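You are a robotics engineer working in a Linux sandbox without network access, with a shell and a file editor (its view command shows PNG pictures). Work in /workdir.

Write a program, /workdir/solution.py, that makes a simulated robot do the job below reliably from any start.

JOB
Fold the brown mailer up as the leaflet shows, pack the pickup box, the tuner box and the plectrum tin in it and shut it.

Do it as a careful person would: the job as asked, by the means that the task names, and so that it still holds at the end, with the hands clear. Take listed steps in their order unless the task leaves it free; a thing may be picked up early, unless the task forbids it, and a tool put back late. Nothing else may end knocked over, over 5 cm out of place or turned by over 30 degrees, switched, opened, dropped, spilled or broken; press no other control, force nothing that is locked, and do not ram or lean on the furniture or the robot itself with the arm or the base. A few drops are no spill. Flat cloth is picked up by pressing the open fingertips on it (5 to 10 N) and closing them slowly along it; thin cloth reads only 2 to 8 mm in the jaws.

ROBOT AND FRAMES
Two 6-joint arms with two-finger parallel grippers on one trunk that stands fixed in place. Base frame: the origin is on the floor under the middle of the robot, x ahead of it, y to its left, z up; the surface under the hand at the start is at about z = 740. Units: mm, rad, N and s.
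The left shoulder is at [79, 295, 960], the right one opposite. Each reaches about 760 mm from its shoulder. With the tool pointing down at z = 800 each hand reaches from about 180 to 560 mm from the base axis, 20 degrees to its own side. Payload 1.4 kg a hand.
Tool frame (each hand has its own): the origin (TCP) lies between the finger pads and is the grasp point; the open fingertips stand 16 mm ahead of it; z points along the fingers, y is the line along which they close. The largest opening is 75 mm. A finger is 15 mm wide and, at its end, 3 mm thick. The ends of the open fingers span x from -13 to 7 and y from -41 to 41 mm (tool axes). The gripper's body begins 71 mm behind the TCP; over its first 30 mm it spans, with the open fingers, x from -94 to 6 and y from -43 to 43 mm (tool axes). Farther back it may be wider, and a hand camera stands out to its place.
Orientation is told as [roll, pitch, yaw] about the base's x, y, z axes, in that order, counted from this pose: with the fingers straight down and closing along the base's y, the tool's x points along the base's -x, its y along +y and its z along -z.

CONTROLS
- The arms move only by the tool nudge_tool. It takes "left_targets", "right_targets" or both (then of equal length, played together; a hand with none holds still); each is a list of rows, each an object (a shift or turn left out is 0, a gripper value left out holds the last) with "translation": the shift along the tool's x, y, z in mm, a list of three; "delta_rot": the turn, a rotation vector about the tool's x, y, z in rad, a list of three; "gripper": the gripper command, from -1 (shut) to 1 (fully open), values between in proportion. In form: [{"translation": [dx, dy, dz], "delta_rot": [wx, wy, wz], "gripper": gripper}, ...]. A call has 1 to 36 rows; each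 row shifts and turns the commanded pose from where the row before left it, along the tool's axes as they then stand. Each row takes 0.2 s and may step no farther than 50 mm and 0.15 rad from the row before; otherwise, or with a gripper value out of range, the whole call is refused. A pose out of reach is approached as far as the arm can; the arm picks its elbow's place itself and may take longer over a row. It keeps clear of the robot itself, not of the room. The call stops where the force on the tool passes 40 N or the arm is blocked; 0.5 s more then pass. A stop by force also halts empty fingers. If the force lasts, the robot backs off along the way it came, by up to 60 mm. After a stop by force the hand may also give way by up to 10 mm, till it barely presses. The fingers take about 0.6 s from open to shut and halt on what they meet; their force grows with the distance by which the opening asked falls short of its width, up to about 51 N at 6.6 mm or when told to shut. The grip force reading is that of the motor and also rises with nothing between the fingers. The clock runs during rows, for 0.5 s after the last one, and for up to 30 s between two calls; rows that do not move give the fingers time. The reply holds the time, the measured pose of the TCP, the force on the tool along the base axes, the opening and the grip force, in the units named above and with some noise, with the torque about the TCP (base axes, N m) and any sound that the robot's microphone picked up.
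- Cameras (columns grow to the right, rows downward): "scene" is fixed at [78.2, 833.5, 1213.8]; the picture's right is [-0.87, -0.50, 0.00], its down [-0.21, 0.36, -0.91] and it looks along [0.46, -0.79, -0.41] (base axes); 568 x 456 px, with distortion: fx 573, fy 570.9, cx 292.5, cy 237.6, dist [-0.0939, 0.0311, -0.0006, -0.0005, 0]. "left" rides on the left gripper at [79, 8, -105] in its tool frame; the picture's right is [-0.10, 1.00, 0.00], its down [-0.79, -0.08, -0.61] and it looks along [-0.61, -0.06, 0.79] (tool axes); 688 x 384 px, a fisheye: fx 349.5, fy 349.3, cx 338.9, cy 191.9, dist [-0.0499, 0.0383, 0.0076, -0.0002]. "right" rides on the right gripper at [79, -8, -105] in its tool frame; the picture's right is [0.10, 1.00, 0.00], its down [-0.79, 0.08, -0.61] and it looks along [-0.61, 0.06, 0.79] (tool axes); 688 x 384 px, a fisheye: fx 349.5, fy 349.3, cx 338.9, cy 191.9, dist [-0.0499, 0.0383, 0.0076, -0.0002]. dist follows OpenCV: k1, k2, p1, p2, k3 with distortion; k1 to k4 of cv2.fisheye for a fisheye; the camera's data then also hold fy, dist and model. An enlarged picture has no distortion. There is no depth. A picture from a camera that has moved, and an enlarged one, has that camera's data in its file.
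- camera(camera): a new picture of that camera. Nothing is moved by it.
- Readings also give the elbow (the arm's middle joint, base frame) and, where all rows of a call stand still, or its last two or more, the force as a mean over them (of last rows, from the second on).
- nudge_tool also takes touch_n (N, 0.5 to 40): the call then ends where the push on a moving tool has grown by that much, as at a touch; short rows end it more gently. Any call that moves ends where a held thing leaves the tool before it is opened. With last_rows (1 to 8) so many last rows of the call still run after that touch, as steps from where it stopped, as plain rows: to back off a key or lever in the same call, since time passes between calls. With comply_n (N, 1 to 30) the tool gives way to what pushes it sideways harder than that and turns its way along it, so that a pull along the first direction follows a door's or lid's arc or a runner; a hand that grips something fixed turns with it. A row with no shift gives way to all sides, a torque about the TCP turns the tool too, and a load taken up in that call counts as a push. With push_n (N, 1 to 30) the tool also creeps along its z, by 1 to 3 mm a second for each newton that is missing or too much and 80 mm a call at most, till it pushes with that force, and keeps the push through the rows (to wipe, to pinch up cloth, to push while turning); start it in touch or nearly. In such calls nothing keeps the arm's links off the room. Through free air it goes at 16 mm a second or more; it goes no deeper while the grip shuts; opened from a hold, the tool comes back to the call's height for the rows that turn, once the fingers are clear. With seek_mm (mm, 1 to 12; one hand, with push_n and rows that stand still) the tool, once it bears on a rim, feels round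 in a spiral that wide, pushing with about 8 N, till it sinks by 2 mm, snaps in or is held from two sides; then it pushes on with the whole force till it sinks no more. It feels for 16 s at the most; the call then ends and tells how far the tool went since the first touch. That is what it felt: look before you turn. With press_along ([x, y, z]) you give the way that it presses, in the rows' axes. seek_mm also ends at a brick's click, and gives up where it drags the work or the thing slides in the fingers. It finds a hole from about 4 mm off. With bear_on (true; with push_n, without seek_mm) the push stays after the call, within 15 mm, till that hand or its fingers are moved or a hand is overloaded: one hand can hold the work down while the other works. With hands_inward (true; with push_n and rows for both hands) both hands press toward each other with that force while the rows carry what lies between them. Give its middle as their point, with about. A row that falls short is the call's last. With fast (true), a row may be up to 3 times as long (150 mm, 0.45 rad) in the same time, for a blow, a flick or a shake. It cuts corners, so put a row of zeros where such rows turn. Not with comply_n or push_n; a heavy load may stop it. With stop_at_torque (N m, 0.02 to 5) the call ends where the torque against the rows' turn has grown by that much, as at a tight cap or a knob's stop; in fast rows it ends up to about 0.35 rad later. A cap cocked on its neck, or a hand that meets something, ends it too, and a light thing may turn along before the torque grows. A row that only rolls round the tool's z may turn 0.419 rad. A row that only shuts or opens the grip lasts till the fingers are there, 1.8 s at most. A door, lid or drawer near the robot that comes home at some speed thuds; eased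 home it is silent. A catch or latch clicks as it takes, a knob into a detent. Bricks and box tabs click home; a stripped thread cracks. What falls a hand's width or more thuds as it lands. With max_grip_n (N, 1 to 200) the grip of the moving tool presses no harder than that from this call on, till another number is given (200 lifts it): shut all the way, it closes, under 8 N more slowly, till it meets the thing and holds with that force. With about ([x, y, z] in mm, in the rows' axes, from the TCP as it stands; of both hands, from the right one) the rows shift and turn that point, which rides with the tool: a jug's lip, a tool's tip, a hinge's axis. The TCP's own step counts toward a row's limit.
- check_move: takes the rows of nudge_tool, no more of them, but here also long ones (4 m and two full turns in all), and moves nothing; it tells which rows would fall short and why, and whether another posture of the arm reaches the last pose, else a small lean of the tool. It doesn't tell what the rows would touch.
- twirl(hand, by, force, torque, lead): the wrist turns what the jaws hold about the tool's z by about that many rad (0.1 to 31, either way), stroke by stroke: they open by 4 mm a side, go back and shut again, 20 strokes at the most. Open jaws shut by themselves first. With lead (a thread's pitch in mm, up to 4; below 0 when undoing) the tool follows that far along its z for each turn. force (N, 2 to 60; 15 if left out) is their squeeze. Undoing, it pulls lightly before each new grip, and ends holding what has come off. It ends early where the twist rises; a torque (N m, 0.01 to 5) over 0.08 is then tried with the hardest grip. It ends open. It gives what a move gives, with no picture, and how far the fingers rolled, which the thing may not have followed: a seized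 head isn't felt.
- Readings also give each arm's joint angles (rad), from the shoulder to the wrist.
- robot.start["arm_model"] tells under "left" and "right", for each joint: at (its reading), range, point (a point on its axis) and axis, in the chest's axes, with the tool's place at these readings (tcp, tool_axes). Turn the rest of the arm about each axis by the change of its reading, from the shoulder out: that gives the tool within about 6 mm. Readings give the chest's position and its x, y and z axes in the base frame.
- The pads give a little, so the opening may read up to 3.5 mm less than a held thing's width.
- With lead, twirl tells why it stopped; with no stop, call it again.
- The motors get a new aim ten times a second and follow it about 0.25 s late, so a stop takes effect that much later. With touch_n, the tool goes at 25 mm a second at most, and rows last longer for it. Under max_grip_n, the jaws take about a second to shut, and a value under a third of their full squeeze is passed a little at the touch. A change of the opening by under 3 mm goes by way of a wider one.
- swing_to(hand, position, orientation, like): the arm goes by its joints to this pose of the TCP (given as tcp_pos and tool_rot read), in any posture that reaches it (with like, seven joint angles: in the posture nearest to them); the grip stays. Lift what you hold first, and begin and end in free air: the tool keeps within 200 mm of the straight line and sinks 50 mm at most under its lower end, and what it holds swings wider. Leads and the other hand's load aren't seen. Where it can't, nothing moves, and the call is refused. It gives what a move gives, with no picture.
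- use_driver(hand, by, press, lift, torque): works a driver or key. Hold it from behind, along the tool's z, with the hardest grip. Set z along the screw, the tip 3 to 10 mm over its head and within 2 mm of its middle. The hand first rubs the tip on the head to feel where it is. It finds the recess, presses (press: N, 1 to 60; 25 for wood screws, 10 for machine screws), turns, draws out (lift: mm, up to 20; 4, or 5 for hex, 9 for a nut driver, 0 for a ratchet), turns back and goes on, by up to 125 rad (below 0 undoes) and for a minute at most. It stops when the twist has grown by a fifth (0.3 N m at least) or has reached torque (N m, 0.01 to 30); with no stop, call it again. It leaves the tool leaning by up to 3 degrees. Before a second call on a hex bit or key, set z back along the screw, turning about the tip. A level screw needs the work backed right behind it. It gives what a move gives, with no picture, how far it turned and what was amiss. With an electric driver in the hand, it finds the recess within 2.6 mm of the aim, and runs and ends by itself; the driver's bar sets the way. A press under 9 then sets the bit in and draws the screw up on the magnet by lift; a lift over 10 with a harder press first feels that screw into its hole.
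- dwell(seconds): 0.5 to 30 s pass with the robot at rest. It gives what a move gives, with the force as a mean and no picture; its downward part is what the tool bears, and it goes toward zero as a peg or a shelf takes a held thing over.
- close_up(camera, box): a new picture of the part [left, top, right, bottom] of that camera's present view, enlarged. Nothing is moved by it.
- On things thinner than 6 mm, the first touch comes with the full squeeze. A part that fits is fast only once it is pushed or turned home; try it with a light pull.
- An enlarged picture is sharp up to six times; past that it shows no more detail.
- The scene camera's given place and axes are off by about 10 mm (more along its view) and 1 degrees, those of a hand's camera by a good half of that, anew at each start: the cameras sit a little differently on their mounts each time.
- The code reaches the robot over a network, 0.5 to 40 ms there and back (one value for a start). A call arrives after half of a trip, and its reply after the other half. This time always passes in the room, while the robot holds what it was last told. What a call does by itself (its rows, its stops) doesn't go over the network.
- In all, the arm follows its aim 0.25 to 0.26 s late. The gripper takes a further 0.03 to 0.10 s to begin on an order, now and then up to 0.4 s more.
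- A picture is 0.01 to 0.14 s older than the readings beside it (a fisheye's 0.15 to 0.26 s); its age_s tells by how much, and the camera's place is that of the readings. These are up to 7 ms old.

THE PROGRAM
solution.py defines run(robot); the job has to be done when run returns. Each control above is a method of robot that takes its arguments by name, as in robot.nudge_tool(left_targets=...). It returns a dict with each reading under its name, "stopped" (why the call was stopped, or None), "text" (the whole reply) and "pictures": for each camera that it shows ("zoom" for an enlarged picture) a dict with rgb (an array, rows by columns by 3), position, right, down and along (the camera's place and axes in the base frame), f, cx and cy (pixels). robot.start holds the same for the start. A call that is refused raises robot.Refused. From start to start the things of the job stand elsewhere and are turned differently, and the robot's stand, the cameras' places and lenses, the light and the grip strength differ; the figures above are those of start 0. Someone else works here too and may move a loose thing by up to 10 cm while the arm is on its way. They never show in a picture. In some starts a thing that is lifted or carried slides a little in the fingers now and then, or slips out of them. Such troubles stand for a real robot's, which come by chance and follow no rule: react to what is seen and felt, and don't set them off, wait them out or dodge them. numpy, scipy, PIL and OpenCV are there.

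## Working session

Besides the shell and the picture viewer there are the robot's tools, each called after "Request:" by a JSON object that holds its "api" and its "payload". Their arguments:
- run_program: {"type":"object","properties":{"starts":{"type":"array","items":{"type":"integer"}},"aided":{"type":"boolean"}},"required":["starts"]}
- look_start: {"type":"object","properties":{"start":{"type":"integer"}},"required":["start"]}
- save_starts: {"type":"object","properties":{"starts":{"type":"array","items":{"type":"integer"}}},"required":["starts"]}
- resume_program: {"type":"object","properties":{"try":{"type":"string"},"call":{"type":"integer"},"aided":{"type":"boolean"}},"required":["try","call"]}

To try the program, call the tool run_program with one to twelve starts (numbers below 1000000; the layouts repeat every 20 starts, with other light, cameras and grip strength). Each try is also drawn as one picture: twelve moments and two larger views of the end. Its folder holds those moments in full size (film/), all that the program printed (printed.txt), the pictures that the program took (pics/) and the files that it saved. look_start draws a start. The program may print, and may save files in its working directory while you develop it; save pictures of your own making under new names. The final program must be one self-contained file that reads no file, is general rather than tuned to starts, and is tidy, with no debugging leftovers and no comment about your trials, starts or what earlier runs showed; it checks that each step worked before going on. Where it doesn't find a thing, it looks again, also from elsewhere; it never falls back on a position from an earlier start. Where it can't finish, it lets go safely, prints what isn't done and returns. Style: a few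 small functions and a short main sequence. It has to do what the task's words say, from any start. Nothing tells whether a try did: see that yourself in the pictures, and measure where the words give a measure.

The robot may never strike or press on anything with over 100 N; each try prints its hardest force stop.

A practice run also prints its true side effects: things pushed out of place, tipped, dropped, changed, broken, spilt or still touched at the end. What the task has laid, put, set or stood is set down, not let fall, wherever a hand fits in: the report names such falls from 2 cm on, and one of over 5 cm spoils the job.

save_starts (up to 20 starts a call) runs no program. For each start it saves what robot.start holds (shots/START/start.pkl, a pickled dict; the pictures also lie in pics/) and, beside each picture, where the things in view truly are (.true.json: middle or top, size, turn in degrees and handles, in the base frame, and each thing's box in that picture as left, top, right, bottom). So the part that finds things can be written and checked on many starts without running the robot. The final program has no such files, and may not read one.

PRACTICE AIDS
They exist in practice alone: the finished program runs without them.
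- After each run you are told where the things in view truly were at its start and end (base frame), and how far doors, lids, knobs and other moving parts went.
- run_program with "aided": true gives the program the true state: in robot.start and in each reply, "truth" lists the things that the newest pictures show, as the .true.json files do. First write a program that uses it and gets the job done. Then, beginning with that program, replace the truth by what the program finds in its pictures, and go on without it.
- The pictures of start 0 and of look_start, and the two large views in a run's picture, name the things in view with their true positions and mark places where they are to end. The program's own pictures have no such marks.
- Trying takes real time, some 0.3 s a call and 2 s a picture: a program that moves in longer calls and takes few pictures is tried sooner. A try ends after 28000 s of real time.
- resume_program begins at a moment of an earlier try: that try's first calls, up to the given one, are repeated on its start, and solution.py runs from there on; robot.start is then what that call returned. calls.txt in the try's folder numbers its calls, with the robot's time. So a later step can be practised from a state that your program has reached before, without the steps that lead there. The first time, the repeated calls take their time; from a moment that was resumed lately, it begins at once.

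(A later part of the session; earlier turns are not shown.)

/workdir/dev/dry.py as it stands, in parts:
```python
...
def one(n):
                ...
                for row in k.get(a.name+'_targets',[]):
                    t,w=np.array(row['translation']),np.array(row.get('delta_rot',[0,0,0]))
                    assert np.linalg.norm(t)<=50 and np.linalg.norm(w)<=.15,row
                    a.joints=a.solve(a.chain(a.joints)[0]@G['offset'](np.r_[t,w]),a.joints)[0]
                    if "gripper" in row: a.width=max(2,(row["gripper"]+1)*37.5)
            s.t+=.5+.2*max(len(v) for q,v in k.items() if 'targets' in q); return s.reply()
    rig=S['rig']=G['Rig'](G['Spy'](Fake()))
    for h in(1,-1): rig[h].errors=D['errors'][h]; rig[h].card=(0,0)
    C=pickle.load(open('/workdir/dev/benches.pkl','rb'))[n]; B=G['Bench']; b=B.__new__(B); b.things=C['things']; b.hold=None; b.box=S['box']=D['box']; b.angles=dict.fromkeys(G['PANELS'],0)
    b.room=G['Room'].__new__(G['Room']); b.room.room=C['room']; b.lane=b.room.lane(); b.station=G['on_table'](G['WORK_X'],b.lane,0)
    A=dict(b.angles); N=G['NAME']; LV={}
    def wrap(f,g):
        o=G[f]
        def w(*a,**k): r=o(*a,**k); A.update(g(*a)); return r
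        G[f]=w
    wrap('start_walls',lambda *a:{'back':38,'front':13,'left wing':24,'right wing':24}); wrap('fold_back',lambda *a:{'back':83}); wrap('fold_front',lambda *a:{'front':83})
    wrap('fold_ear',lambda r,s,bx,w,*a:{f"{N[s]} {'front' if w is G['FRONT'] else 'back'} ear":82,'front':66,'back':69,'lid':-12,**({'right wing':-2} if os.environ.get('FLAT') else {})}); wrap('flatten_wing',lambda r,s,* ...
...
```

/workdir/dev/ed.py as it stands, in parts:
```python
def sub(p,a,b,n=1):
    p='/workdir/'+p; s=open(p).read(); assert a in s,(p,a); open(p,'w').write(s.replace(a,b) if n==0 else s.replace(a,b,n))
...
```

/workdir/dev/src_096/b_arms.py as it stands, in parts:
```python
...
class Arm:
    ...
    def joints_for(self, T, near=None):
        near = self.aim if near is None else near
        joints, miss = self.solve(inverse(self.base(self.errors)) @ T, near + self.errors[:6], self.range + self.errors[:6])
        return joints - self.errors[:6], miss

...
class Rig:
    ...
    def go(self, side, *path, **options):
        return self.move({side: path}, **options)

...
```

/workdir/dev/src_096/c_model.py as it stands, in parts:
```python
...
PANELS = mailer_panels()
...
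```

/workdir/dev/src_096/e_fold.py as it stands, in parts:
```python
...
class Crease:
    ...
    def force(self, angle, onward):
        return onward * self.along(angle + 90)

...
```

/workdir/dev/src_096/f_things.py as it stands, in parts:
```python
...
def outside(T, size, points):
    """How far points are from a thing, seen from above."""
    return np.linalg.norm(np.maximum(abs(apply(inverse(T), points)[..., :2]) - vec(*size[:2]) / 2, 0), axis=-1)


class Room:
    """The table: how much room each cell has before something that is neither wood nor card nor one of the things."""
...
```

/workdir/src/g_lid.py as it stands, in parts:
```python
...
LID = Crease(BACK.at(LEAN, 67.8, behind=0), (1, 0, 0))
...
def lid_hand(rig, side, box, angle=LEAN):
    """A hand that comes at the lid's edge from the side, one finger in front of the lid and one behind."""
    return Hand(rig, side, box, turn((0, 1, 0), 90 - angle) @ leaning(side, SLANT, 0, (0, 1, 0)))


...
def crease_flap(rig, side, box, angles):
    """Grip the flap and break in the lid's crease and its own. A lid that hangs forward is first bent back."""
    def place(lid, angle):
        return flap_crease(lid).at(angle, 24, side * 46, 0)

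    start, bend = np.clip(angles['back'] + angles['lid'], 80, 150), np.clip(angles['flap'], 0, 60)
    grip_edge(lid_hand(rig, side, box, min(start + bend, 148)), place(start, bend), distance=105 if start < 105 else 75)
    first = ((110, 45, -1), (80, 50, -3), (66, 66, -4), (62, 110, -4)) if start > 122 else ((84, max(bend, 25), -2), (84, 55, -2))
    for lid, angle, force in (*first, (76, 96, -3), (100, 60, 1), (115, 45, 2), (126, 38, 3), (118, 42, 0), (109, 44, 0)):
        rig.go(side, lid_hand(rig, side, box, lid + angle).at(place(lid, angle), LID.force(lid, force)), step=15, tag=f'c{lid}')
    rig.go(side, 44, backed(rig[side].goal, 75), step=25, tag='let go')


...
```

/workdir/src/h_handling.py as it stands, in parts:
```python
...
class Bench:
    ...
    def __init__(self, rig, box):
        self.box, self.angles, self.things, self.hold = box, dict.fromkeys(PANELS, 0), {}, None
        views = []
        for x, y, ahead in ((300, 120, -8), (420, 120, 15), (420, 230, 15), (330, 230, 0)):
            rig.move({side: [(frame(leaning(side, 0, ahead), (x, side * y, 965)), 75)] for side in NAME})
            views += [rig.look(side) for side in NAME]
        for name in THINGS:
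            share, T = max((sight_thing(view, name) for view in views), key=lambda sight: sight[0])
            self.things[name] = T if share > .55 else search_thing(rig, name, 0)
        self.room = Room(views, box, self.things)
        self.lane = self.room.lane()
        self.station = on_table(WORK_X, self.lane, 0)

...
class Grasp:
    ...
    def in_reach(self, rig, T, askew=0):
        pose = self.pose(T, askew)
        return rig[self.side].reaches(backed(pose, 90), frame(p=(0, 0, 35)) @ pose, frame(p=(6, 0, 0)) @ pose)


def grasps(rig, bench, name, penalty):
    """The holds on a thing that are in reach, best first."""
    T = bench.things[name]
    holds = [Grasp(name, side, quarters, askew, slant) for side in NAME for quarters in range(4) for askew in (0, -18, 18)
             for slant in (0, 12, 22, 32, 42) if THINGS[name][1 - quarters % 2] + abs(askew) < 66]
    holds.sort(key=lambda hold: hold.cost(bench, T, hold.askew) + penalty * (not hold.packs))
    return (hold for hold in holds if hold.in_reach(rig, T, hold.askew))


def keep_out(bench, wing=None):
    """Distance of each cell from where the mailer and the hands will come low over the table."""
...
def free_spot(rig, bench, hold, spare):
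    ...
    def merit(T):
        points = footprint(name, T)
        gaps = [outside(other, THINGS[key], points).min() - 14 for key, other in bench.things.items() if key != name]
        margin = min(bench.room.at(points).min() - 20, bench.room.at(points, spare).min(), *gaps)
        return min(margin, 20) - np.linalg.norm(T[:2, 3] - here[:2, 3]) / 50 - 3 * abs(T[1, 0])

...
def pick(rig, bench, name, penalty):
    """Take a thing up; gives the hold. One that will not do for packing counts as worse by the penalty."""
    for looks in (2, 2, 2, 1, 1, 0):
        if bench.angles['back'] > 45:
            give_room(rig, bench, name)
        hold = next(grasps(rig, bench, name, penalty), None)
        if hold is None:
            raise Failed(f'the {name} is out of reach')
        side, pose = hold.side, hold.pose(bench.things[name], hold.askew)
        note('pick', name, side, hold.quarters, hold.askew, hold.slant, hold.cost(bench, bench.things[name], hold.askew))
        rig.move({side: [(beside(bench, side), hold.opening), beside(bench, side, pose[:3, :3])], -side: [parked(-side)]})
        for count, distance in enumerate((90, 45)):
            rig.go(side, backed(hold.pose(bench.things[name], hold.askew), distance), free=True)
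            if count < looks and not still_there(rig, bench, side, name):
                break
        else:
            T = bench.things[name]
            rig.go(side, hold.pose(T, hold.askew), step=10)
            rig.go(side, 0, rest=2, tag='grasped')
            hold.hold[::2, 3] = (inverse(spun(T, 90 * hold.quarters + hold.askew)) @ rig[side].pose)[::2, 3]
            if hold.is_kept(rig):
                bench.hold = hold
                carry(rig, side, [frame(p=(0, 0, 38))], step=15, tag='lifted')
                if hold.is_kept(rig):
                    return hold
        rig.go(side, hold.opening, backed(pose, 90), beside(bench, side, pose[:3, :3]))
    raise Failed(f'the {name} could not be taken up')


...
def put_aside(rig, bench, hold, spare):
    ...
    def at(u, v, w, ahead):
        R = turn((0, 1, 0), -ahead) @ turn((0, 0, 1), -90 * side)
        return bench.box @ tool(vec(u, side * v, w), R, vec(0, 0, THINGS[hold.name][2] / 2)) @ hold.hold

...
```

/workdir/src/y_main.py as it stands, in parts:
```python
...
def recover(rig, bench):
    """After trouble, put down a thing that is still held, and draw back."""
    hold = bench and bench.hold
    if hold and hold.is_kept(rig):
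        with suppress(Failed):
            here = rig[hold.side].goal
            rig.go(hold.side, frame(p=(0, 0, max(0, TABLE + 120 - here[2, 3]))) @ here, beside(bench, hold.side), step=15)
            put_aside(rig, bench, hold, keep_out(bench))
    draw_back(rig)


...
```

```bash
cd /workdir && cp -r src dev/src_097 && cat /tmp/old.txt | cut -c1-260; echo; cat /tmp/new.txt | cut -c1-260; grep -n "def reaches" -A8 src/b_arms.py; grep -n "def joints_for" -A16 src/b_arms.py; grep -n "cannot reach" -B12 -A3 src/b_arms.py; grep -n "def lock_side" -A32 src/e_fold.py
```

```text
0 lane 90 t 836 calls 297 -1 0 0 12 -2.9; r:303,-210,42; the right side/around:r4; the right side/flat:r9; the right side/off:r8; 1 0 0 22 1.0; -1 2 0 12 -2.3; -1 0 0 12 -2.9; the lid's/?:l7; the lid's/?:l5; the lid's/?:l10; the lid's/behind:l6
1 lane -35 t 867 calls 320 -1 3 0 12 -0.9; r:198,-302,42; 1 0 0 12 -2.3; l:178,225,42; -1 0 0 12 -1.6; r:97,-345,42; 1 0 0 12 -2.9; -1 0 0 12 -2.9; -1 0 0 12 -2.9; shutting the/bear:r6; shutting the/c76:r6; shutting the/c126:r10
2 lane 90 t 842 calls 299 -1 0 0 22 -1.5; r:95,-201,43; the back wall/?:r14; the back wall/pinch:r11; the right side/around:r7; the right side/flat:r12; the right side/off:r11; 1 0 0 22 -0.4; -1 0 0 22 -1.5; -1 2 18 32 6.2; the lid's/?:l8; the lid's/?:l6; the 
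3 lane 20 t 865 calls 320 -1 0 0 12 -2.9; r:263,-216,42; 1 0 0 12 -2.8; l:100,290,42; -1 0 0 12 -2.6; r:363,-196,42; 1 0 0 12 -2.9; -1 0 0 12 -2.9; -1 0 0 12 -2.9; shutting the/c76:r6; shutting the/c126:r10
4 lane 65 t 837 calls 297 1 0 0 12 0.4; l:156,263,42; 1 0 0 12 -2.9; -1 0 0 12 -0.4; -1 0 0 12 -2.9; the lid's/?:l4; shutting the/c126:r7
5 lane -35 t 859 calls 310 -1 3 0 12 -0.9; r:59,-339,42; 1 0 0 22 0.1; l:298,139,43; 1 0 0 22 -1.5; -1 0 0 12 -2.9; -1 0 0 12 -0.7; shutting the/bear:r5; shutting the/c76:r6; shutting the/c126:r10
6 lane 55 t 833 calls 297 1 0 0 12 -1.8; l:174,272,42; 1 0 0 12 -2.9; -1 0 0 12 -2.9; -1 0 18 32 6.0; shutting the/c126:r5
7 lane 20 t 861 calls 310 1 0 0 32 1.3; l:269,264,43; 1 0 0 22 -1.5; -1 2 0 12 -2.7; -1 3 0 32 2.1; r:208,-201,43; packing/left:r14; -1 2 0 12 -2.9; shutting the/c76:r8; shutting the/c126:r12
8 lane 70 t 841 calls 298 1 0 0 12 -2.6; l:140,198,42; the right side/flat:r5; the right side/off:r4; 1 0 0 12 -2.9; -1 0 0 32 2.0; -1 0 0 22 0.5; the lid's/?:l7; the lid's/?:l5; the lid's/?:l9; the lid's/behind:l6; shutting the/c126:r7
9 lane 75 t 850 calls 309 1 0 0 12 -2.5; l:134,359,42; -1 0 0 12 -2.8; r:123,-229,42; the right side/flat:r6; the right side/off:r5; 1 0 0 12 -2.9; -1 0 -18 22 5.1; -1 0 0 12 -2.9
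10 lane 65 t 835 calls 298 -1 0 0 22 -1.4; r:274,-214,43; the right side/flat:r5; 1 0 -18 12 3.9; -1 0 0 12 -2.8; -1 0 0 22 -1.5; shutting the/c126:r4
11 lane 60 t 831 calls 295 -1 2 0 12 -2.0; r:243,-216,42; 1 2 0 12 -2.5; -1 2 0 12 -2.9; -1 0 0 12 -2.7; shutting the/c126:r8
12 lane -35 t 831 calls 295 1 0 0 12 -0.8; l:172,244,42; 1 0 0 12 -2.9; -1 0 0 12 -2.8; -1 0 0 12 -2.6; shutting the/bear:r5; shutting the/c76:r6; shutting the/c126:r10
13 lane -70 t 879 calls 321 -1 0 0 12 -2.1; r:377,-159,42; 1 2 0 12 -2.8; l:90,238,42; the right side/around:r7; 1 0 18 12 25.6; -1 0 0 12 -2.9; -1 3 0 0 1.1; r:118,-275,42; -1 0 0 12 -2.9; shutting the/bear:r14; shutting the/c76:r6; shutting the/c126:r9
14 lane -10 t 839 calls 298 1 0 0 12 -2.5; l:221,224,42; 1 0 0 12 -2.9; -1 2 0 12 0.3; -1 0 0 32 0.0; shutting the/c76:r5; shutting the/c126:r10
15 lane 60 t 855 calls 308 1 2 0 12 -1.5; l:269,233,42; 1 2 0 12 -2.9; -1 0 0 12 -2.9; -1 3 0 22 0.7; r:188,-242,43; -1 2 0 12 -2.9
16 lane 50 t 856 calls 309 -1 3 0 12 -0.9; r:195,-290,42; 1 0 0 12 -1.2; l:163,216,42; 1 0 0 12 -2.9; -1 0 0 12 -2.9; -1 2 0 12 -1.2; shutting the/c126:r7
17 lane 20 t 850 calls 308 1 0 0 12 -1.0; l:189,246,42; -1 2 0 12 -1.4; r:241,-221,42; 1 0 0 12 -2.9; -1 0 0 12 -2.9; -1 2 0 12 -2.9; shutting the/c126:r8
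18 lane -20 t 836 calls 297 1 2 0 12 -1.3; l:132,281,42; 1 2 0 12 -2.9; -1 0 -18 12 3.2; -1 0 0 12 4.1; shutting the/c126:r8
19 lane 65 t 853 calls 309 -1 0 0 12 -2.0; r:235,-287,42; -1 2 0 12 -2.3; r:300,-203,42; 1 2 18 12 15.4; -1 0 0 12 -2.9; -1 2 0 12 -2.9

0 lane 90 t 836 calls 297 -1 0 0 12 -2.9; r:303,-210,42; the right side/around:r4; the right side/flat:r9; the right side/off:r8; 1 0 0 22 1.0; -1 2 0 12 -2.3; -1 0 0 12 -2.9; the lid's/?:l7; the lid's/?:l5; the lid's/?:l10; the lid's/behind:l6
1 lane -35 t 867 calls 320 -1 3 0 12 -0.9; r:198,-302,42; 1 0 0 12 -2.3; l:178,225,42; -1 0 0 12 -1.6; r:97,-345,42; 1 0 0 12 -2.9; -1 0 0 12 -2.9; -1 0 0 12 -2.9; shutting the/bear:r6; shutting the/c76:r6; shutting the/c126:r10
2 lane 90 t 842 calls 299 -1 0 0 22 -1.5; r:95,-201,43; the back wall/?:r14; the back wall/pinch:r11; the right side/around:r7; the right side/flat:r12; the right side/off:r11; 1 0 0 22 -0.4; -1 0 0 22 -1.5; -1 2 18 32 6.2; the lid's/?:l8; the lid's/?:l6; the 
3 lane 20 t 865 calls 320 -1 0 0 12 -2.9; r:263,-216,42; 1 0 0 12 -2.8; l:100,290,42; -1 0 0 12 -2.6; r:363,-196,42; 1 0 0 12 -2.9; -1 0 0 12 -2.9; -1 0 0 12 -2.9; shutting the/c76:r6; shutting the/c126:r10
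4 lane 65 t 837 calls 297 1 0 0 12 0.4; l:156,263,42; 1 0 0 12 -2.9; -1 0 0 12 -0.4; -1 0 0 12 -2.9; the lid's/?:l4; shutting the/c126:r7
5 lane -35 t 859 calls 310 -1 3 0 12 -0.9; r:59,-339,42; 1 0 0 22 0.1; l:298,139,43; 1 0 0 22 -1.5; -1 0 0 12 -2.9; -1 0 0 12 -0.7; shutting the/bear:r5; shutting the/c76:r6; shutting the/c126:r10
6 lane 55 t 833 calls 297 1 0 0 12 -1.8; l:174,272,42; 1 0 0 12 -2.9; -1 0 0 12 -2.9; -1 0 18 32 6.0; shutting the/c126:r5
7 lane 20 t 862 calls 311 1 0 0 32 1.3; l:269,264,43; 1 0 0 22 -1.5; -1 2 0 12 -2.7; -1 3 0 32 2.1; r:237,-231,43; -1 2 0 22 -0.7; shutting the/c76:r8; shutting the/c126:r12
8 lane 70 t 841 calls 298 1 0 0 12 -2.6; l:140,198,42; the right side/flat:r5; the right side/off:r4; 1 0 0 12 -2.9; -1 0 0 32 2.0; -1 0 0 22 0.5; the lid's/?:l7; the lid's/?:l5; the lid's/?:l9; the lid's/behind:l6; shutting the/c126:r7
9 lane 75 t 850 calls 309 1 0 0 12 -2.5; l:134,359,42; -1 0 0 12 -2.8; r:123,-229,42; the right side/flat:r6; the right side/off:r5; 1 0 0 12 -2.9; -1 0 -18 22 5.1; -1 0 0 12 -2.9
10 lane 65 t 835 calls 298 -1 0 0 22 -1.4; r:274,-214,43; the right side/flat:r5; 1 0 -18 12 3.9; -1 0 0 12 -2.8; -1 0 0 22 -1.5; shutting the/c126:r4
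11 lane 60 t 831 calls 295 -1 2 0 12 -2.0; r:243,-216,42; 1 2 0 12 -2.5; -1 2 0 12 -2.9; -1 0 0 12 -2.7; shutting the/c126:r8
12 lane -35 t 831 calls 295 1 0 0 12 -0.8; l:172,244,42; 1 0 0 12 -2.9; -1 0 0 12 -2.8; -1 0 0 12 -2.6; shutting the/bear:r5; shutting the/c76:r6; shutting the/c126:r10
13 lane -70 t 879 calls 321 -1 0 0 12 -2.1; r:377,-159,42; 1 2 0 12 -2.8; l:90,238,42; the right side/around:r7; 1 0 18 12 25.6; -1 0 0 12 -2.9; -1 3 0 0 1.1; r:128,-275,42; -1 0 0 12 -2.9; shutting the/bear:r14; shutting the/c76:r6; shutting the/c126:r9
14 lane -10 t 839 calls 298 1 0 0 12 -2.5; l:221,224,42; 1 0 0 12 -2.9; -1 2 0 12 0.3; -1 0 0 32 0.0; shutting the/c76:r5; shutting the/c126:r10
15 lane 60 t 853 calls 308 1 2 0 12 -1.5; l:269,233,42; 1 2 0 12 -2.9; -1 0 0 12 -2.9; -1 3 0 22 0.7; r:148,-278,43; -1 0 0 12 -2.9
16 lane 50 t 857 calls 309 -1 3 0 12 -0.9; r:195,-290,42; 1 0 0 12 -1.2; l:163,216,42; 1 0 0 12 -2.9; -1 0 0 12 -2.9; -1 2 0 12 -1.2; shutting the/c126:r7
17 lane 20 t 850 calls 308 1 0 0 12 -1.0; l:189,246,42; -1 2 0 12 -1.4; r:241,-221,42; 1 0 0 12 -2.9; -1 0 0 12 -2.9; -1 2 0 12 -2.9; shutting the/c126:r8
18 lane -20 t 836 calls 297 1 2 0 12 -1.3; l:132,281,42; 1 2 0 12 -2.9; -1 0 -18 12 3.2; -1 0 0 12 4.1; shutting the/c126:r8
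19 lane 65 t 853 calls 309 -1 0 0 12 -2.0; r:235,-287,42; -1 2 0 12 -2.3; r:300,-203,42; 1 2 18 12 15.4; -1 0 0 12 -2.9; -1 2 0 12 -2.9
82:    def reaches(self, *poses):
83-        joints = self.at
84-        for T in poses:
85-            joints, miss = self.joints_for(T, joints)
86-            if miss > 1:
87-                return False
88-        return True
89-
90-    def read(self, reply):
77:    def joints_for(self, T, near=None):
78-        near = self.aim if near is None else near
79-        joints, miss = self.solve(inverse(self.base(self.errors)) @ T, near + self.errors[:6], self.range + self.errors[:6])
80-        return joints - self.errors[:6], miss
81-
82-    def reaches(self, *poses):
83-        joints = self.at
84-        for T in poses:
85-            joints, miss = self.joints_for(T, joints)
86-            if miss > 1:
87-                return False
88-        return True
89-
90-    def read(self, reply):
91-        R = Rotation.from_euler('xyz', reply[self.name + '_tool_rot']).as_matrix() * [-1, 1, -1]
92-        rough = np.array(reply[self.name + '_joint angles'])[self.JOINTS]
93-        self.joints = self.solve(frame(R, reply[self.name + '_tcp_pos']), rough)[0]
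106-        """Pose, force and opening before and after a waypoint."""
107-        before = [self.goal, self.push, self.opening]
108-        after = list(before)
109-        for part in waypoint if isinstance(waypoint, tuple) else (waypoint,):
110-            after[2 - np.ndim(part)] = part
111-        return before, after
112-
113-    def head_for(self, T, push, opening):
114-        """Aim at a true pose; gives the joints and the opening to ask for, so that the fingertips push with a force there."""
115-        self.aim, miss = self.joints_for(T)
116-        if miss > 2: far(self.name, T[:3, 3], miss, self.aim)
117-        if miss > 30 and not S.get('fake'):
118:            raise Failed(f'the {self.name} hand cannot reach {T[:3, 3].round()}')
119-        self.push, self.opening = push, opening
120-        pose, points, axes = self.chain(self.aim)
121-        levers = np.cross(axes, apply(pose, self.contact) - points)
252:def lock_side(rig, side, box):
253-    """Squeeze the double wall shut with the fingertips, low down, and press its top with the palm till the tab clicks."""
254-    hand, arm, clicks = Hand(rig, side, box, leaning(side, 0, 46)), rig[side], rig.clicks
255-    low = hand.at((28, side * 84.5, 24))[0]
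256-    for lift in (0, 3, 6):
257-        hand.go((*hand.at((28, side * 77, 21), lift * DOWN), 27), step=6, tag='down'); ang(rig, side, 'down')
258-        hand.go((low, -lift * DOWN, 9.3), step=2, rest=2, tag='low'); ang(rig, side, 'low')
259-        if arm.width < 13:
260-            break
261-    if arm.width > 22:
262-        raise Failed('the double wall is not between the fingers')
263-    for force in (25, 30):
264-        with suppress(Failed):
265-            arm.contact = PALM
266-            hand.go((low, 12 * DOWN, 9.3), step=4, tag='body'); ang(rig, side, 'body')
267-            hand.go((), rest=12, push_n=force, press_along=(-arm.pose[2, :3]).tolist(), tag='push')
268-        ang(rig, side, 'pushed')
269-        if rig.clicks > clicks:
270-            break
271-    hand.go((FREE, 13), step=10); ang(rig, side, 'open')
272-    arm.contact = TIP
273-    hand.go((*hand.at((25, side * 84.5, 60)), 30), hand.at((15, side * 84.5, 125)), step=15, free=True, tag='off'); ang(rig, side, 'off')
274-
275-
276-def flatten_wing(rig, side, box, angles):
277-    """Squeeze a wing flat with the lid, and stand the back wall upright by it."""
278-    def at(angle, out, behind):
279-        R = turn((0, 1, 0), angle - 90).T @ leaning(side, 45, 0, (0, -1, 0))
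280-        return hand.at(BACK.at(angle, 112 + out, side * (70 + out), behind), R=R)
281-
282-    hand, start = Hand(rig, side, box, None), np.clip(angles['back'] + 5, 65, 85)
283-    behind = 112 * sin(start - angles['back']) - 55 * sin(angles['lid']) - 29 * sin(angles[NAME[side] + ' wing']) - 6
284-    hand.go((*at(start, 75, behind), 75), at(start, 0, behind), step=30, tag='around')
```

```bash
cd /workdir && cat src/f_things.py | sed -n '/^class Room/,$p'; cat dev/off.py | head -40
```

```text
class Room:
    """The table: how much room each cell has before something that is neither wood nor card nor one of the things."""
    CELLS = grid(np.arange(100, 900, 5), np.arange(-700, 700, 5), TABLE)

    def __init__(self, views, box, things):
        votes = np.zeros(self.CELLS.shape[:2])
        for view in views:
            w, r = view.tints()
            brown = np.where((abs(w - .15) < .25) & (abs(r - .45 * w) < .1), 1, -1.5).astype('f4') * view.clear()
            for name, T in things.items():
                cv2.fillConvexPoly(brown, cv2.convexHull(view.pixels(apply(T, corners(THINGS[name]) * 1.15)).astype('i4')), .1)
            steep = (view.pose[2, 3] - TABLE) / np.linalg.norm(self.CELLS - view.pose[:3, 3], axis=2)
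            votes += np.nan_to_num(view.sample(brown, self.CELLS)) * steep ** 3
        for name, T in things.items():
            votes[outside(T, THINGS[name], self.CELLS) < 13] = 1
        labels = cv2.connectedComponents(cv2.morphologyEx((votes > 0).astype('u1'), cv2.MORPH_OPEN, np.ones((13, 13))))[1]
        free = labels == self.at(box[:3, 3], labels)
        self.room = 5 * (distance_transform_edt(free) - distance_transform_edt(~free))

    def at(self, points, values=None):
        index = np.clip(np.round((points - self.CELLS[0, 0])[..., :2] / 5).astype(int), 0, np.subtract(self.CELLS.shape[:2], 1))
        return (self.room if values is None else values)[index[..., 0], index[..., 1]]

    def lane(self):
        """The y at which to fold: near the robot's middle, with room for a hand at either end of the blank."""
        ys = np.arange(-90, 91, 5)
        ends = grid(np.arange(310, 430, 10), np.r_[-345:-239:15, 240:291:25], TABLE)
        return max(ys, key=lambda y: np.minimum([self.at(ends + (0, y - more, 0)).min() for more in (0, 30)], 5) @ (1, .4) - .2 * abs(y - 20))
"""offline helpers: exec(open('dev/off.py').read())"""
import pickle,glob,os,sys,numpy as np
for f in sorted(glob.glob('/workdir/src/[a-y]_*.py')): exec(compile(open(f).read(),f,'exec'))
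np.set_printoptions(precision=2,suppress=True,linewidth=200)
def note(*a): pass
def far(*a): pass
def peek(*a): pass
S={'fake':1}
def start(i): return pickle.load(open(f'/workdir/shots/{i}/start.pkl','rb'))
ARMS={s:Arm(s,start(4)) for s in (1,-1)}
def margin(s,T,near=None):
    a=ARMS[s]; q=a.at if near is None else near
    for k in (.33,.66,1): q,miss=a.joints_for(blend(a.home,T,k),q)
    m=np.minimum(q-a.range[0],a.range[1]-q)
    return (f'{m.min():.2f}j{m.argmin()}' if miss<1 else f'  x{min(miss,99):2.0f} '),q
```

```bash
cd /workdir && dev/py - <<'E'
from ed import *
f='src/h_handling.py'
sub(f,"margin = min(bench.room.at(points).min() - 20,","margin = min(bench.room.at(points).min() - 40,")
sub(f,"        self.box, self.angles, self.things, self.hold = box, dict.fromkeys(PANELS, 0), {}, None\n","        self.box, self.angles, self.things = box, dict.fromkeys(PANELS, 0), {}\n        self.hold, self.missed = None, []\n")
sub(f,'''    """The holds on a thing that are in reach, best first."""
    T = bench.things[name]
''','''    """The holds on a thing that are in reach, best first; one that is like those that have missed comes later."""
    def cost(hold):
        likeness = sum(12 * (hold.width == other.width) + 4 * (hold.askew == other.askew) for other in bench.missed[1:])
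        return hold.cost(bench, T, hold.askew) + likeness + penalty * (not hold.packs)

    T = bench.things[name]
''')
sub(f,'''    holds.sort(key=lambda hold: hold.cost(bench, T, hold.askew) + penalty * (not hold.packs))
    return (hold for hold in holds if hold.in_reach(rig, T, hold.askew))
''','''    return (hold for hold in sorted(holds, key=cost) if hold.in_reach(rig, T, hold.askew))
''')
sub(f,'''                bench.hold = hold
''','''                bench.hold, bench.missed = hold, []
''')
sub(f,'''                    return hold
        rig.go(side, hold.opening''','''                    return hold
            bench.missed.append(hold)
        rig.go(side, hold.opening''')
sub('src/y_main.py','''        put_aside(rig, bench, hold, keep_out(bench))
        hold = pick(rig, bench, name, 100)''','''        put_aside(rig, bench, hold, outside(bench.station, (700, 380), Room.CELLS))
        hold = pick(rig, bench, name, 100)''')
sub('src/g_lid.py','''(115, 45, 2), (126, 38, 3), (118, 42, 0), (109, 44, 0)):
        rig.go(side, lid_hand(rig, side, box, lid + angle).at(place(lid, angle), LID.force(lid, force)), step=15, tag=f'c{lid}')
''','''(115, 45, 2), (121, 41, 3), (126, 38, 3), (118, 42, 0), (109, 44, 0)):
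        pose, push = lid_hand(rig, side, box, lid + angle).at(place(lid, angle), LID.force(lid, force))
        if lid < 120 or rig[side].joints_for(pose)[1] < 25:
            rig.go(side, (pose, push), step=15, tag=f'c{lid}')
''')
sub('dev/dry.py',"b.hold=None;","b.hold=None; b.missed=[];")
E
grep -n "def outside" -A6 src/a_geometry.py; grep -n "class Hand" -A22 src/b_arms.py src/e_fold.py | head -40; dev/mk.sh e28; time (seq 0 19 | PICK=1 OMP_NUM_THREADS=1 xargs -P 2 -n 1 python3 dev/dry.py | sort -n > /tmp/new2.txt); diff /tmp/new.txt /tmp/new2.txt | grep '^>' | cut -c1-300
```

```text
src/e_fold.py:49:class Hand:
src/e_fold.py-50-    """A hand that works on the box with one point of its fingers, in the box's axes."""
src/e_fold.py-51-
src/e_fold.py-52-    def __init__(self, rig, side, box, R, point=TIP):
src/e_fold.py-53-        self.rig, self.side, self.box, self.R, self.point = rig, side, box, R, vec(*point)
src/e_fold.py-54-
src/e_fold.py-55-    def at(self, place, force=FREE, R=None):
src/e_fold.py-56-        return self.box @ tool(vec(*place), self.R if R is None else R, self.point), self.box[:3, :3] @ force
src/e_fold.py-57-
src/e_fold.py-58-    def go(self, *path, **options):
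src/e_fold.py-59-        return self.rig.go(self.side, *path, **options)
src/e_fold.py-60-
src/e_fold.py-61-    @property
src/e_fold.py-62-    def place(self):
src/e_fold.py-63-        return apply(inverse(self.box) @ self.rig[self.side].pose, self.point)
src/e_fold.py-64-
src/e_fold.py-65-
src/e_fold.py-66-def hold_down(rig, side, box, place, inward=25, ahead=0, opening=0, force=21, brace=FREE, entry=None):
src/e_fold.py-67-    """Press the fingertips on the card, so that the other hand can work on it; gives the way out again.
src/e_fold.py-68-
src/e_fold.py-69-    With an entry the hand comes down at that u, leaning away from the lid, whose top edge its wrist would meet.
src/e_fold.py-70-    """
src/e_fold.py-71-    R = leaning(side, inward, ahead, (0, 1, 0))
> 0 lane 90 t 837 calls 298 -1 0 0 12 -2.9; r:295,-192,42; the right side/around:r4; the right side/flat:r9; the right side/off:r8; 1 0 0 22 1.0; -1 2 0 12 -2.3; -1 0 0 12 -2.9; the lid's/?:l7; the lid's/?:l5; the lid's/?:l10; the lid's/behind:l6
> 1 lane -35 t 868 calls 321 -1 3 0 12 -0.9; r:187,-293,42; 1 0 0 12 -2.3; l:169,214,42; -1 0 0 12 -1.6; r:227,-223,42; 1 0 0 12 -2.9; -1 0 0 12 -2.9; -1 0 0 12 -2.9; shutting the/bear:r6; shutting the/c76:r6; shutting the/c121:r5; shutting the/c126:r10
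> 2 lane 90 t 842 calls 300 -1 0 0 22 -1.5; r:95,-201,43; the back wall/?:r14; the back wall/pinch:r11; the right side/around:r7; the right side/flat:r12; the right side/off:r11; 1 0 0 22 -0.4; -1 0 0 22 -1.5; -1 2 18 32 6.2; the lid's/?:l8; the lid's/?:l6; the lid's/?:l11; the lid's/behind:l7
> 3 lane 20 t 867 calls 321 -1 0 0 12 -2.9; r:296,-191,42; 1 0 0 12 -2.8; l:158,281,42; -1 0 0 12 -2.6; r:303,-102,42; 1 0 0 12 -2.9; -1 0 0 12 -2.9; -1 0 0 12 -2.9; shutting the/c76:r6; shutting the/c121:r5; shutting the/c126:r10
> 4 lane 65 t 838 calls 298 1 0 0 12 0.4; l:156,263,42; 1 0 0 12 -2.9; -1 0 0 12 -0.4; -1 0 0 12 -2.9; the lid's/?:l4; shutting the/c126:r7
> 5 lane -35 t 102 calls 64 -1 3 0 12 -0.9; r:69,-327,42; 1 0 0 22 0.1; l:288,141,43; 1 0 0 22 -1.5; l:288,141,43; 1 0 0 22 -1.5; l:288,141,43; 1 0 0 22 -1.5; l:288,141,43
> 6 lane 55 t 834 calls 298 1 0 0 12 -1.8; l:174,272,42; 1 0 0 12 -2.9; -1 0 0 12 -2.9; -1 0 18 32 6.0; shutting the/c126:r5
> 7 lane 20 t 860 calls 311 1 0 0 32 1.3; l:269,264,43; 1 0 0 22 -1.5; -1 2 0 12 -2.7; -1 3 0 32 2.1; r:158,-269,43; -1 0 0 12 -2.9; shutting the/c76:r8; shutting the/c121:r6; shutting the/c126:r12
> 8 lane 70 t 842 calls 299 1 0 0 12 -2.6; l:180,177,42; the right side/flat:r5; the right side/off:r4; 1 0 0 12 -2.9; -1 0 0 32 2.0; -1 0 0 22 0.5; the lid's/?:l7; the lid's/?:l5; the lid's/?:l9; the lid's/behind:l6; shutting the/c126:r7
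> 9 lane 75 t 853 calls 310 1 0 0 12 -2.5; l:127,346,42; -1 0 0 12 -2.8; r:287,-149,42; the right side/flat:r6; the right side/off:r5; 1 0 0 12 -2.9; -1 0 -18 22 5.1; -1 0 0 12 -2.9
> 10 lane 65 t 835 calls 299 -1 0 0 22 -1.4; r:265,-216,43; the right side/flat:r5; 1 0 -18 12 3.9; -1 0 0 12 -2.8; -1 0 0 22 -1.5; shutting the/c126:r4
> 11 lane 60 t 831 calls 296 -1 2 0 12 -2.0; r:243,-216,42; 1 2 0 12 -2.5; -1 2 0 12 -2.9; -1 0 0 12 -2.7; shutting the/c126:r8
> 12 lane -35 t 832 calls 296 1 0 0 12 -0.8; l:173,234,42; 1 0 0 12 -2.9; -1 0 0 12 -2.8; -1 0 0 12 -2.6; shutting the/bear:r5; shutting the/c76:r6; shutting the/c121:r4; shutting the/c126:r10
> 13 lane -70 t 880 calls 322 -1 0 0 12 -2.1; r:368,-164,42; 1 2 0 12 -2.8; l:86,225,42; the right side/around:r7; 1 0 18 12 25.6; -1 0 0 12 -2.9; -1 3 0 0 1.1; r:178,-265,42; -1 0 0 12 -2.9; shutting the/bear:r14; shutting the/c76:r6; shutting the/c126:r9
> 14 lane -10 t 840 calls 299 1 0 0 12 -2.5; l:221,224,42; 1 0 0 12 -2.9; -1 2 0 12 0.3; -1 0 0 32 0.0; shutting the/c76:r5; shutting the/c121:r4; shutting the/c126:r10
> 15 lane 60 t 853 calls 309 1 2 0 12 -1.5; l:269,233,42; 1 2 0 12 -2.9; -1 0 0 12 -2.9; -1 3 0 22 0.7; r:138,-268,43; -1 0 0 12 -2.9
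> 16 lane 50 t 858 calls 311 -1 3 0 12 -0.9; r:197,-253,42; 1 0 0 12 -1.2; l:163,216,42; 1 0 0 12 -2.9; -1 0 0 12 -0.0; -1 2 0 12 -1.2; shutting the/c126:r7
> 17 lane 20 t 850 calls 309 1 0 0 12 -1.0; l:181,235,42; -1 2 0 12 -1.4; r:241,-221,42; 1 0 0 12 -2.9; -1 0 0 12 -2.9; -1 2 0 12 -2.9; shutting the/c126:r8
> 18 lane -20 t 837 calls 298 1 2 0 12 -1.3; l:124,269,42; 1 2 0 12 -2.9; -1 0 -18 12 3.2; -1 0 0 12 4.1; shutting the/c126:r8
> 19 lane 65 t 861 calls 311 -1 0 0 12 -2.0; r:244,-273,42; -1 2 0 12 -2.3; r:281,-204,42; 1 2 18 12 15.4; -1 0 0 12 -2.1; -1 2 18 12 3.4Traceback (most recent call last):
  File "/workdir/dev/dry.py", line 56, in <module>
    for n in map(int,sys.argv[1:] or '0 1 2 3 5 7 9 11 12 13 14 17'.split()): one(n)
                                                                              ~~~^^^
  File "/workdir/dev/dry.py", line 43, in one
    G['attempt'](rig,b,*s)
    ~~~~~~~~~~~~^^^^^^^^^^
  File "solution.py", line 1591, in attempt
    raise Failed('it does not come out as it should')
Failed: it does not come out as it should

real	1m4.776s
user	2m1.805s
sys	0m0.993s
```

```bash
cd /workdir && dev/py - <<'E'
from ed import *
f='src/h_handling.py'
sub(f,"""        margin = min(bench.room.at(points).min() - 40, bench.room.at(points, spare).min(), *gaps)
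        return min(margin, 20) - np.linalg""","""        room = bench.room.at(points).min()
        margin = min(room - 20, bench.room.at(points, spare).min(), *gaps)
        return min(margin, 16) + min(room, 70) / 8 - np.linalg""")
E
dev/mk.sh e28; time (seq 0 19 | PICK=1 OMP_NUM_THREADS=1 xargs -P 2 -n 1 python3 dev/dry.py | sort -n > /tmp/new2.txt); for f in new new2; do sed -E 's/; (the|shutting)[^;]*//g; s/ t [0-9]+ calls [0-9]+//' /tmp/$f.txt > /tmp/$f.s; done; paste -d'\n' /tmp/new.s /tmp/new2.s | uniq | cut -c1-220
```

```text
0 lane 90 -1 0 0 12 -2.9; r:303,-210,42; 1 0 0 22 1.0; -1 2 0 12 -2.3; -1 0 0 12 -2.9
0 lane 90 -1 0 0 12 -2.9; r:291,-183,42; 1 0 0 22 1.0; -1 2 0 12 -2.3; -1 0 0 12 -2.9
1 lane -35 -1 3 0 12 -0.9; r:198,-302,42; 1 0 0 12 -2.3; l:178,225,42; -1 0 0 12 -1.6; r:97,-345,42; 1 0 0 12 -2.9; -1 0 0 12 -2.9; -1 0 0 12 -2.9
1 lane -35 -1 3 0 12 -0.9; r:187,-293,42; 1 0 0 12 -2.3; l:178,225,42; -1 0 0 12 -1.6; r:217,-224,42; 1 0 0 12 -2.9; -1 0 0 12 -2.9; -1 0 0 12 -2.9
2 lane 90 -1 0 0 22 -1.5; r:95,-201,43; 1 0 0 22 -0.4; -1 0 0 22 -1.5; -1 2 18 32 6.2
3 lane 20 -1 0 0 12 -2.9; r:263,-216,42; 1 0 0 12 -2.8; l:100,290,42; -1 0 0 12 -2.6; r:363,-196,42; 1 0 0 12 -2.9; -1 0 0 12 -2.9; -1 0 0 12 -2.9
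3 lane 20 -1 0 0 12 -2.9; r:293,-182,42; 1 0 0 12 -2.8; l:154,291,42; -1 0 0 12 -2.6; r:172,-285,42; 1 0 0 12 -2.9; -1 0 0 12 -2.9; -1 0 0 12 -2.9
4 lane 65 1 0 0 12 0.4; l:156,263,42; 1 0 0 12 -2.9; -1 0 0 12 -0.4; -1 0 0 12 -2.9
5 lane -35 -1 3 0 12 -0.9; r:59,-339,42; 1 0 0 22 0.1; l:298,139,43; 1 0 0 22 -1.5; -1 0 0 12 -2.9; -1 0 0 12 -0.7
5 lane -35 -1 3 0 12 -0.9; r:61,-329,42; 1 0 0 22 0.1; l:298,139,43; 1 0 0 22 -1.5; -1 0 0 12 -2.9; -1 0 0 12 -0.7
6 lane 55 1 0 0 12 -1.8; l:174,272,42; 1 0 0 12 -2.9; -1 0 0 12 -2.9; -1 0 18 32 6.0
6 lane 55 1 0 0 12 -1.8; l:211,238,42; 1 0 0 12 -2.9; -1 0 0 12 -2.9; -1 0 18 32 6.0
7 lane 20 1 0 0 32 1.3; l:269,264,43; 1 0 0 22 -1.5; -1 2 0 12 -2.7; -1 3 0 32 2.1; r:237,-231,43; -1 2 0 22 -0.7
7 lane 20 1 0 0 32 1.3; l:269,264,43; 1 0 0 22 -1.5; -1 2 0 12 -2.7; -1 3 0 32 2.1; r:148,-249,43; -1 0 0 12 -2.9
8 lane 70 1 0 0 12 -2.6; l:140,198,42; 1 0 0 12 -2.9; -1 0 0 32 2.0; -1 0 0 22 0.5
8 lane 70 1 0 0 12 -2.6; l:180,177,42; 1 0 0 12 -2.9; -1 0 0 32 2.0; -1 0 0 22 0.5
9 lane 75 1 0 0 12 -2.5; l:134,359,42; -1 0 0 12 -2.8; r:123,-229,42; 1 0 0 12 -2.9; -1 0 -18 22 5.1; -1 0 0 12 -2.9
10 lane 65 -1 0 0 22 -1.4; r:274,-214,43; 1 0 -18 12 3.9; -1 0 0 12 -2.8; -1 0 0 22 -1.5
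10 lane 65 -1 0 0 22 -1.4; r:255,-219,43; 1 0 -18 12 3.9; -1 0 0 12 -2.8; -1 0 0 22 -1.5
11 lane 60 -1 2 0 12 -2.0; r:243,-216,42; 1 2 0 12 -2.5; -1 2 0 12 -2.9; -1 0 0 12 -2.7
11 lane 60 -1 2 0 12 -2.0; r:252,-256,42; 1 2 0 12 -2.5; -1 2 0 12 -2.9; -1 0 0 12 -2.7
12 lane -35 1 0 0 12 -0.8; l:172,244,42; 1 0 0 12 -2.9; -1 0 0 12 -2.8; -1 0 0 12 -2.6
13 lane -70 -1 0 0 12 -2.1; r:377,-159,42; 1 2 0 12 -2.8; l:90,238,42; 1 0 18 12 25.6; -1 0 0 12 -2.9; -1 3 0 0 1.1; r:128,-275,42; -1 0 0 12 -2.9
13 lane -70 -1 0 0 12 -2.1; r:373,-172,42; 1 2 0 12 -2.8; l:90,238,42; 1 0 18 12 25.6; -1 0 0 12 -2.9; -1 3 0 0 1.1; r:8,-295,42; -1 2 0 12 -2.9
14 lane -10 1 0 0 12 -2.5; l:221,224,42; 1 0 0 12 -2.9; -1 2 0 12 0.3; -1 0 0 32 0.0
15 lane 60 1 2 0 12 -1.5; l:269,233,42; 1 2 0 12 -2.9; -1 0 0 12 -2.9; -1 3 0 22 0.7; r:148,-278,43; -1 0 0 12 -2.9
15 lane 60 1 2 0 12 -1.5; l:269,233,42; 1 2 0 12 -2.9; -1 0 0 12 -2.9; -1 3 0 22 0.7; r:138,-258,43; -1 0 0 12 -2.9
16 lane 50 -1 3 0 12 -0.9; r:195,-290,42; 1 0 0 12 -1.2; l:163,216,42; 1 0 0 12 -2.9; -1 0 0 12 -2.9; -1 2 0 12 -1.2
16 lane 50 -1 3 0 12 -0.9; r:199,-239,42; 1 0 0 12 -1.2; l:163,216,42; 1 0 0 12 -2.9; -1 0 0 12 -2.9; -1 2 0 12 -1.2
17 lane 20 1 0 0 12 -1.0; l:189,246,42; -1 2 0 12 -1.4; r:241,-221,42; 1 0 0 12 -2.9; -1 0 0 12 -2.9; -1 2 0 12 -2.9
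18 lane -20 1 2 0 12 -1.3; l:132,281,42; 1 2 0 12 -2.9; -1 0 -18 12 3.2; -1 0 0 12 4.1
19 lane 65 -1 0 0 12 -2.0; r:235,-287,42; -1 2 0 12 -2.3; r:300,-203,42; 1 2 18 12 15.4; -1 0 0 12 -2.9; -1 2 0 12 -2.9
19 lane 65 -1 0 0 12 -2.0; r:235,-287,42; -1 2 0 12 -2.3; r:261,-211,42; 1 2 18 12 15.4; -1 0 0 12 -2.9; -1 2 0 12 -2.9
real	1m4.208s
user	2m1.044s
sys	0m0.907s
```

```bash
cd /workdir && (for m in "(150,200,60)" "(60,170,90)"; do for n in 3 7; do MOVE=$m PICK=1 OMP_NUM_THREADS=1 python3 dev/dry.py $n 2>&1 | tail -1 | sed -E 's/; (the|shutting)[^;]*//g' | cut -c1-330 & done; wait; done); python3 dev/final.py; wc solution.py; diff runs/092_start310000/solution.py solution.py | grep '^>' | cut -c1-170; python3 -m pyflakes solution.py 2>&1 | head
```

```text
7 lane 20 t 844 calls 300 1 0 0 32 1.3; l:269,264,43; 1 0 0 12 -1.5; -1 0 0 12 -1.5; -1 0 0 12 -1.5
3 lane 20 t 875 calls 324 -1 0 0 12 -2.9; r:293,-182,42; 1 0 0 12 -2.8; l:154,291,42; -1 0 0 12 -2.6; r:172,-285,42; 1 0 0 12 -1.5; -1 0 0 12 -1.5; -1 0 0 12 -1.5
7 lane 20 t 991 calls 381 1 0 0 32 1.3; l:269,264,43; 1 0 0 32 17.8; l:57,265,43; 1 0 0 12 -2.9; -1 0 0 32 2.5; r:57,-275,43; -1 0 0 12 -2.9; -1 0 0 32 2.5; r:57,-265,43; -1 0 0 12 -2.9
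3 lane 20 t 1022 calls 405 -1 0 0 12 -2.9; r:293,-182,42; 1 0 0 12 -2.8; l:154,291,42; -1 0 0 12 -2.6; r:172,-285,42; 1 0 0 32 17.8; l:67,265,43; 1 0 0 12 -2.9; -1 0 0 32 2.5; r:27,-275,43; -1 0 0 12 -2.9; -1 0 0 32 2.5; r:57,-265,43; -1 0 0 12 -2.9
1727 lines; longest 153 ; >130: 21
 1726 11037 84538 solution.py
> from itertools import product
>         for ways in turns:
>             rows = angles + vec(*product(steps, repeat=len(ways))) @ ways
> def contents_show(views, box):
>     """Whether one of the things is seen through the mailer's mouth."""
>     mouth = apply(box, grid(np.arange(-40, 41, 4), np.arange(-68, 69, 4), 70))
>     return any(np.nansum(view.sample(coloured(view, name)[0].astype('f4'), mouth)) > 8 for view in views for name in THINGS)
> 
> 
>         return np.where(possible, 2 * near, -np.inf).sum(1) - 60 * is_open * (rows @ turning('back', 'lid') > 165)
>     pictures, is_open = [Edges(rig, view) for view in views], contents_show(views, box)
>     turns = [[turning('lid'), turning('flap')]] if 'flap' in aims else []
>     turns += [[turning(name, name.replace('top', 'inner'))] for name in loose] + [[turning('back') - turning('lid')]]
>     hand.go(hand.at((*place, CARD - 1)), force * DOWN, step=10)
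>     hand.go((force - np.clip(rig[side].force[2] - 21, 0, 5)) * DOWN + brace, step=10)
>         stages = ((90, 47, 48, 2, 18), (110, 49, 48, 2, 16), (130, 51, 42, 2, 7))
>     """Grip the lid's edge over a wing, wherever it leans, and stand it nearly upright unless it hangs forward."""
>     lean = lean if lean > 100 else LEAN
>     rig.go(side, lid_hand(rig, side, box, lean).at(LID.at(lean, 46, side * 68, 0)), step=15)
>     hand.go(hand.at((0, side * 79.5, 75)), hand.at((0, side * 80, 69)), box[:3, :3] @ (0, -3 * side, -22), step=6)
>     grip_edge(lid_hand(rig, side, box, min(start + bend, 148)), place(start, bend), distance=105 if start < 105 else 75)
>     first = ((110, 45, -1), (80, 50, -3), (66, 66, -4), (62, 110, -4)) if start > 122 else ((84, max(bend, 25), -2), (84, 55, -2))
>     for lid, angle, force in (*first, (76, 96, -3), (100, 60, 1), (115, 45, 2), (121, 41, 3), (126, 38, 3), (118, 42, 0), (109, 44, 0)):
>         pose, push = lid_hand(rig, side, box, lid + angle).at(place(lid, angle), LID.force(lid, force))
>         if lid < 120 or rig[side].joints_for(pose)[1] < 25:
>             rig.go(side, (pose, push), step=15)
>         grip_edge(lid_hand(rig, side, box), wing_crease(side).at(0, 20, behind=max(0, -30 * sin(bend))), distance=82)
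> def tuck_flap(rig, side, box):
>     """Lead the flap round with the front finger, take lid and flap down between both, and push the lid on with the rear one.
> 
>     Creases differ in stiffness, so each stage makes up for most of the way by which the card has put the soft arm off its aim.
>     """
>     above = on_flap(100, 47, 0, 74, 0, 0, 47, 20)
>     astray = np.zeros(3)
>     for stage in ((114, 54, 0, 74, .7), (127, 70, 0, 64, 1.1), (131, 82, 2, 64, 1.6), (132, 95, 5, 60, 2.3), (132, 108, 9, 55, 2.8),
>                   (134, 117, 13, 55, 3), (140, 119, 18, 51, 2.5, 1.5), (147, 119, 24, 51, 2, 2.5), (155, 119, 29, 52, 2, 2.5)):
>         pose, *rest = on_flap(*stage)
>         hand.go((frame(p=-.7 * astray) @ pose, *rest), step=6)
>         astray = np.clip((rig[side].pose - rig[side].goal)[:3, 3], -8, 8)
>         self.box, self.angles, self.things = box, dict.fromkeys(PANELS, 0), {}
>         self.hold, self.missed = None, []
> def restation(rig, bench, aside=0, slack=(22, .17)):
>     if np.greater(gap(bench.box, target), slack).any():
>     """The holds on a thing that are in reach, best first; one that is like those that have missed comes later."""
>     def cost(hold):
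>         likeness = sum(12 * (hold.width == other.width) + 4 * (hold.askew == other.askew) for other in bench.missed[1:])
>         return hold.cost(bench, T, hold.askew) + likeness + penalty * (not hold.packs)
> 
>     return (hold for hold in sorted(holds, key=cost) if hold.in_reach(rig, T, hold.askew))
>         room = bench.room.at(points).min()
>         margin = min(room - 20, bench.room.at(points, spare).min(), *gaps)
>         return min(margin, 16) + min(room, 70) / 8 - np.linalg.norm(T[:2, 3] - here[:2, 3]) / 50 - 3 * abs(T[1, 0])
>     behind_camera = vec((160, -25, -100), (160, 25, -100))
>     spots.sort(key=lambda T: hold.cost(bench, T) / 2 + bench.crowding(name, apply(hold.pose(T), behind_camera)) / 4 - merit(T))
>                 bench.hold, bench.missed = hold, []
>             bench.missed.append(hold)
>         parted = arm.width > 1
>         for way in (arm.width + 14 * parted, backed(arm.goal, 30), 75 * parted, frame(p=(0, 0, 30)) @ backed(arm.goal, 80)):
>         put_aside(rig, bench, hold, outside(bench.station, (700, 380), Room.CELLS))
>     cramped = apply(bench.box, (0, -90, 0))[0] < WORK_X - 14
>     restation(rig, bench, slack=(9, .06) if cramped else (35, .25))
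>     bench.look(rig, RIGHT, aims={'lid': 8, 'flap': 47})
>     tuck_flap(rig, RIGHT, bench.box)
> def press_home(rig, bench):
>     let_up(rig, hold_down(rig, RIGHT, bench.box @ frame(p=(0, 0, 66)), (-33, 0), force=12, brace=vec(-3, 0, 0)))
> 
> 
>     home = {'lid': 91, 'flap': 87}
>     yield 'shutting the lid', lambda: shut(rig, bench), home, lambda a: a['back'] + a['lid'] > 165
>     yield 'pressing the lid home', lambda: press_home(rig, bench), home, lambda a: a['back'] + a['lid'] > 175
python3.13: No module named pyflakes
```

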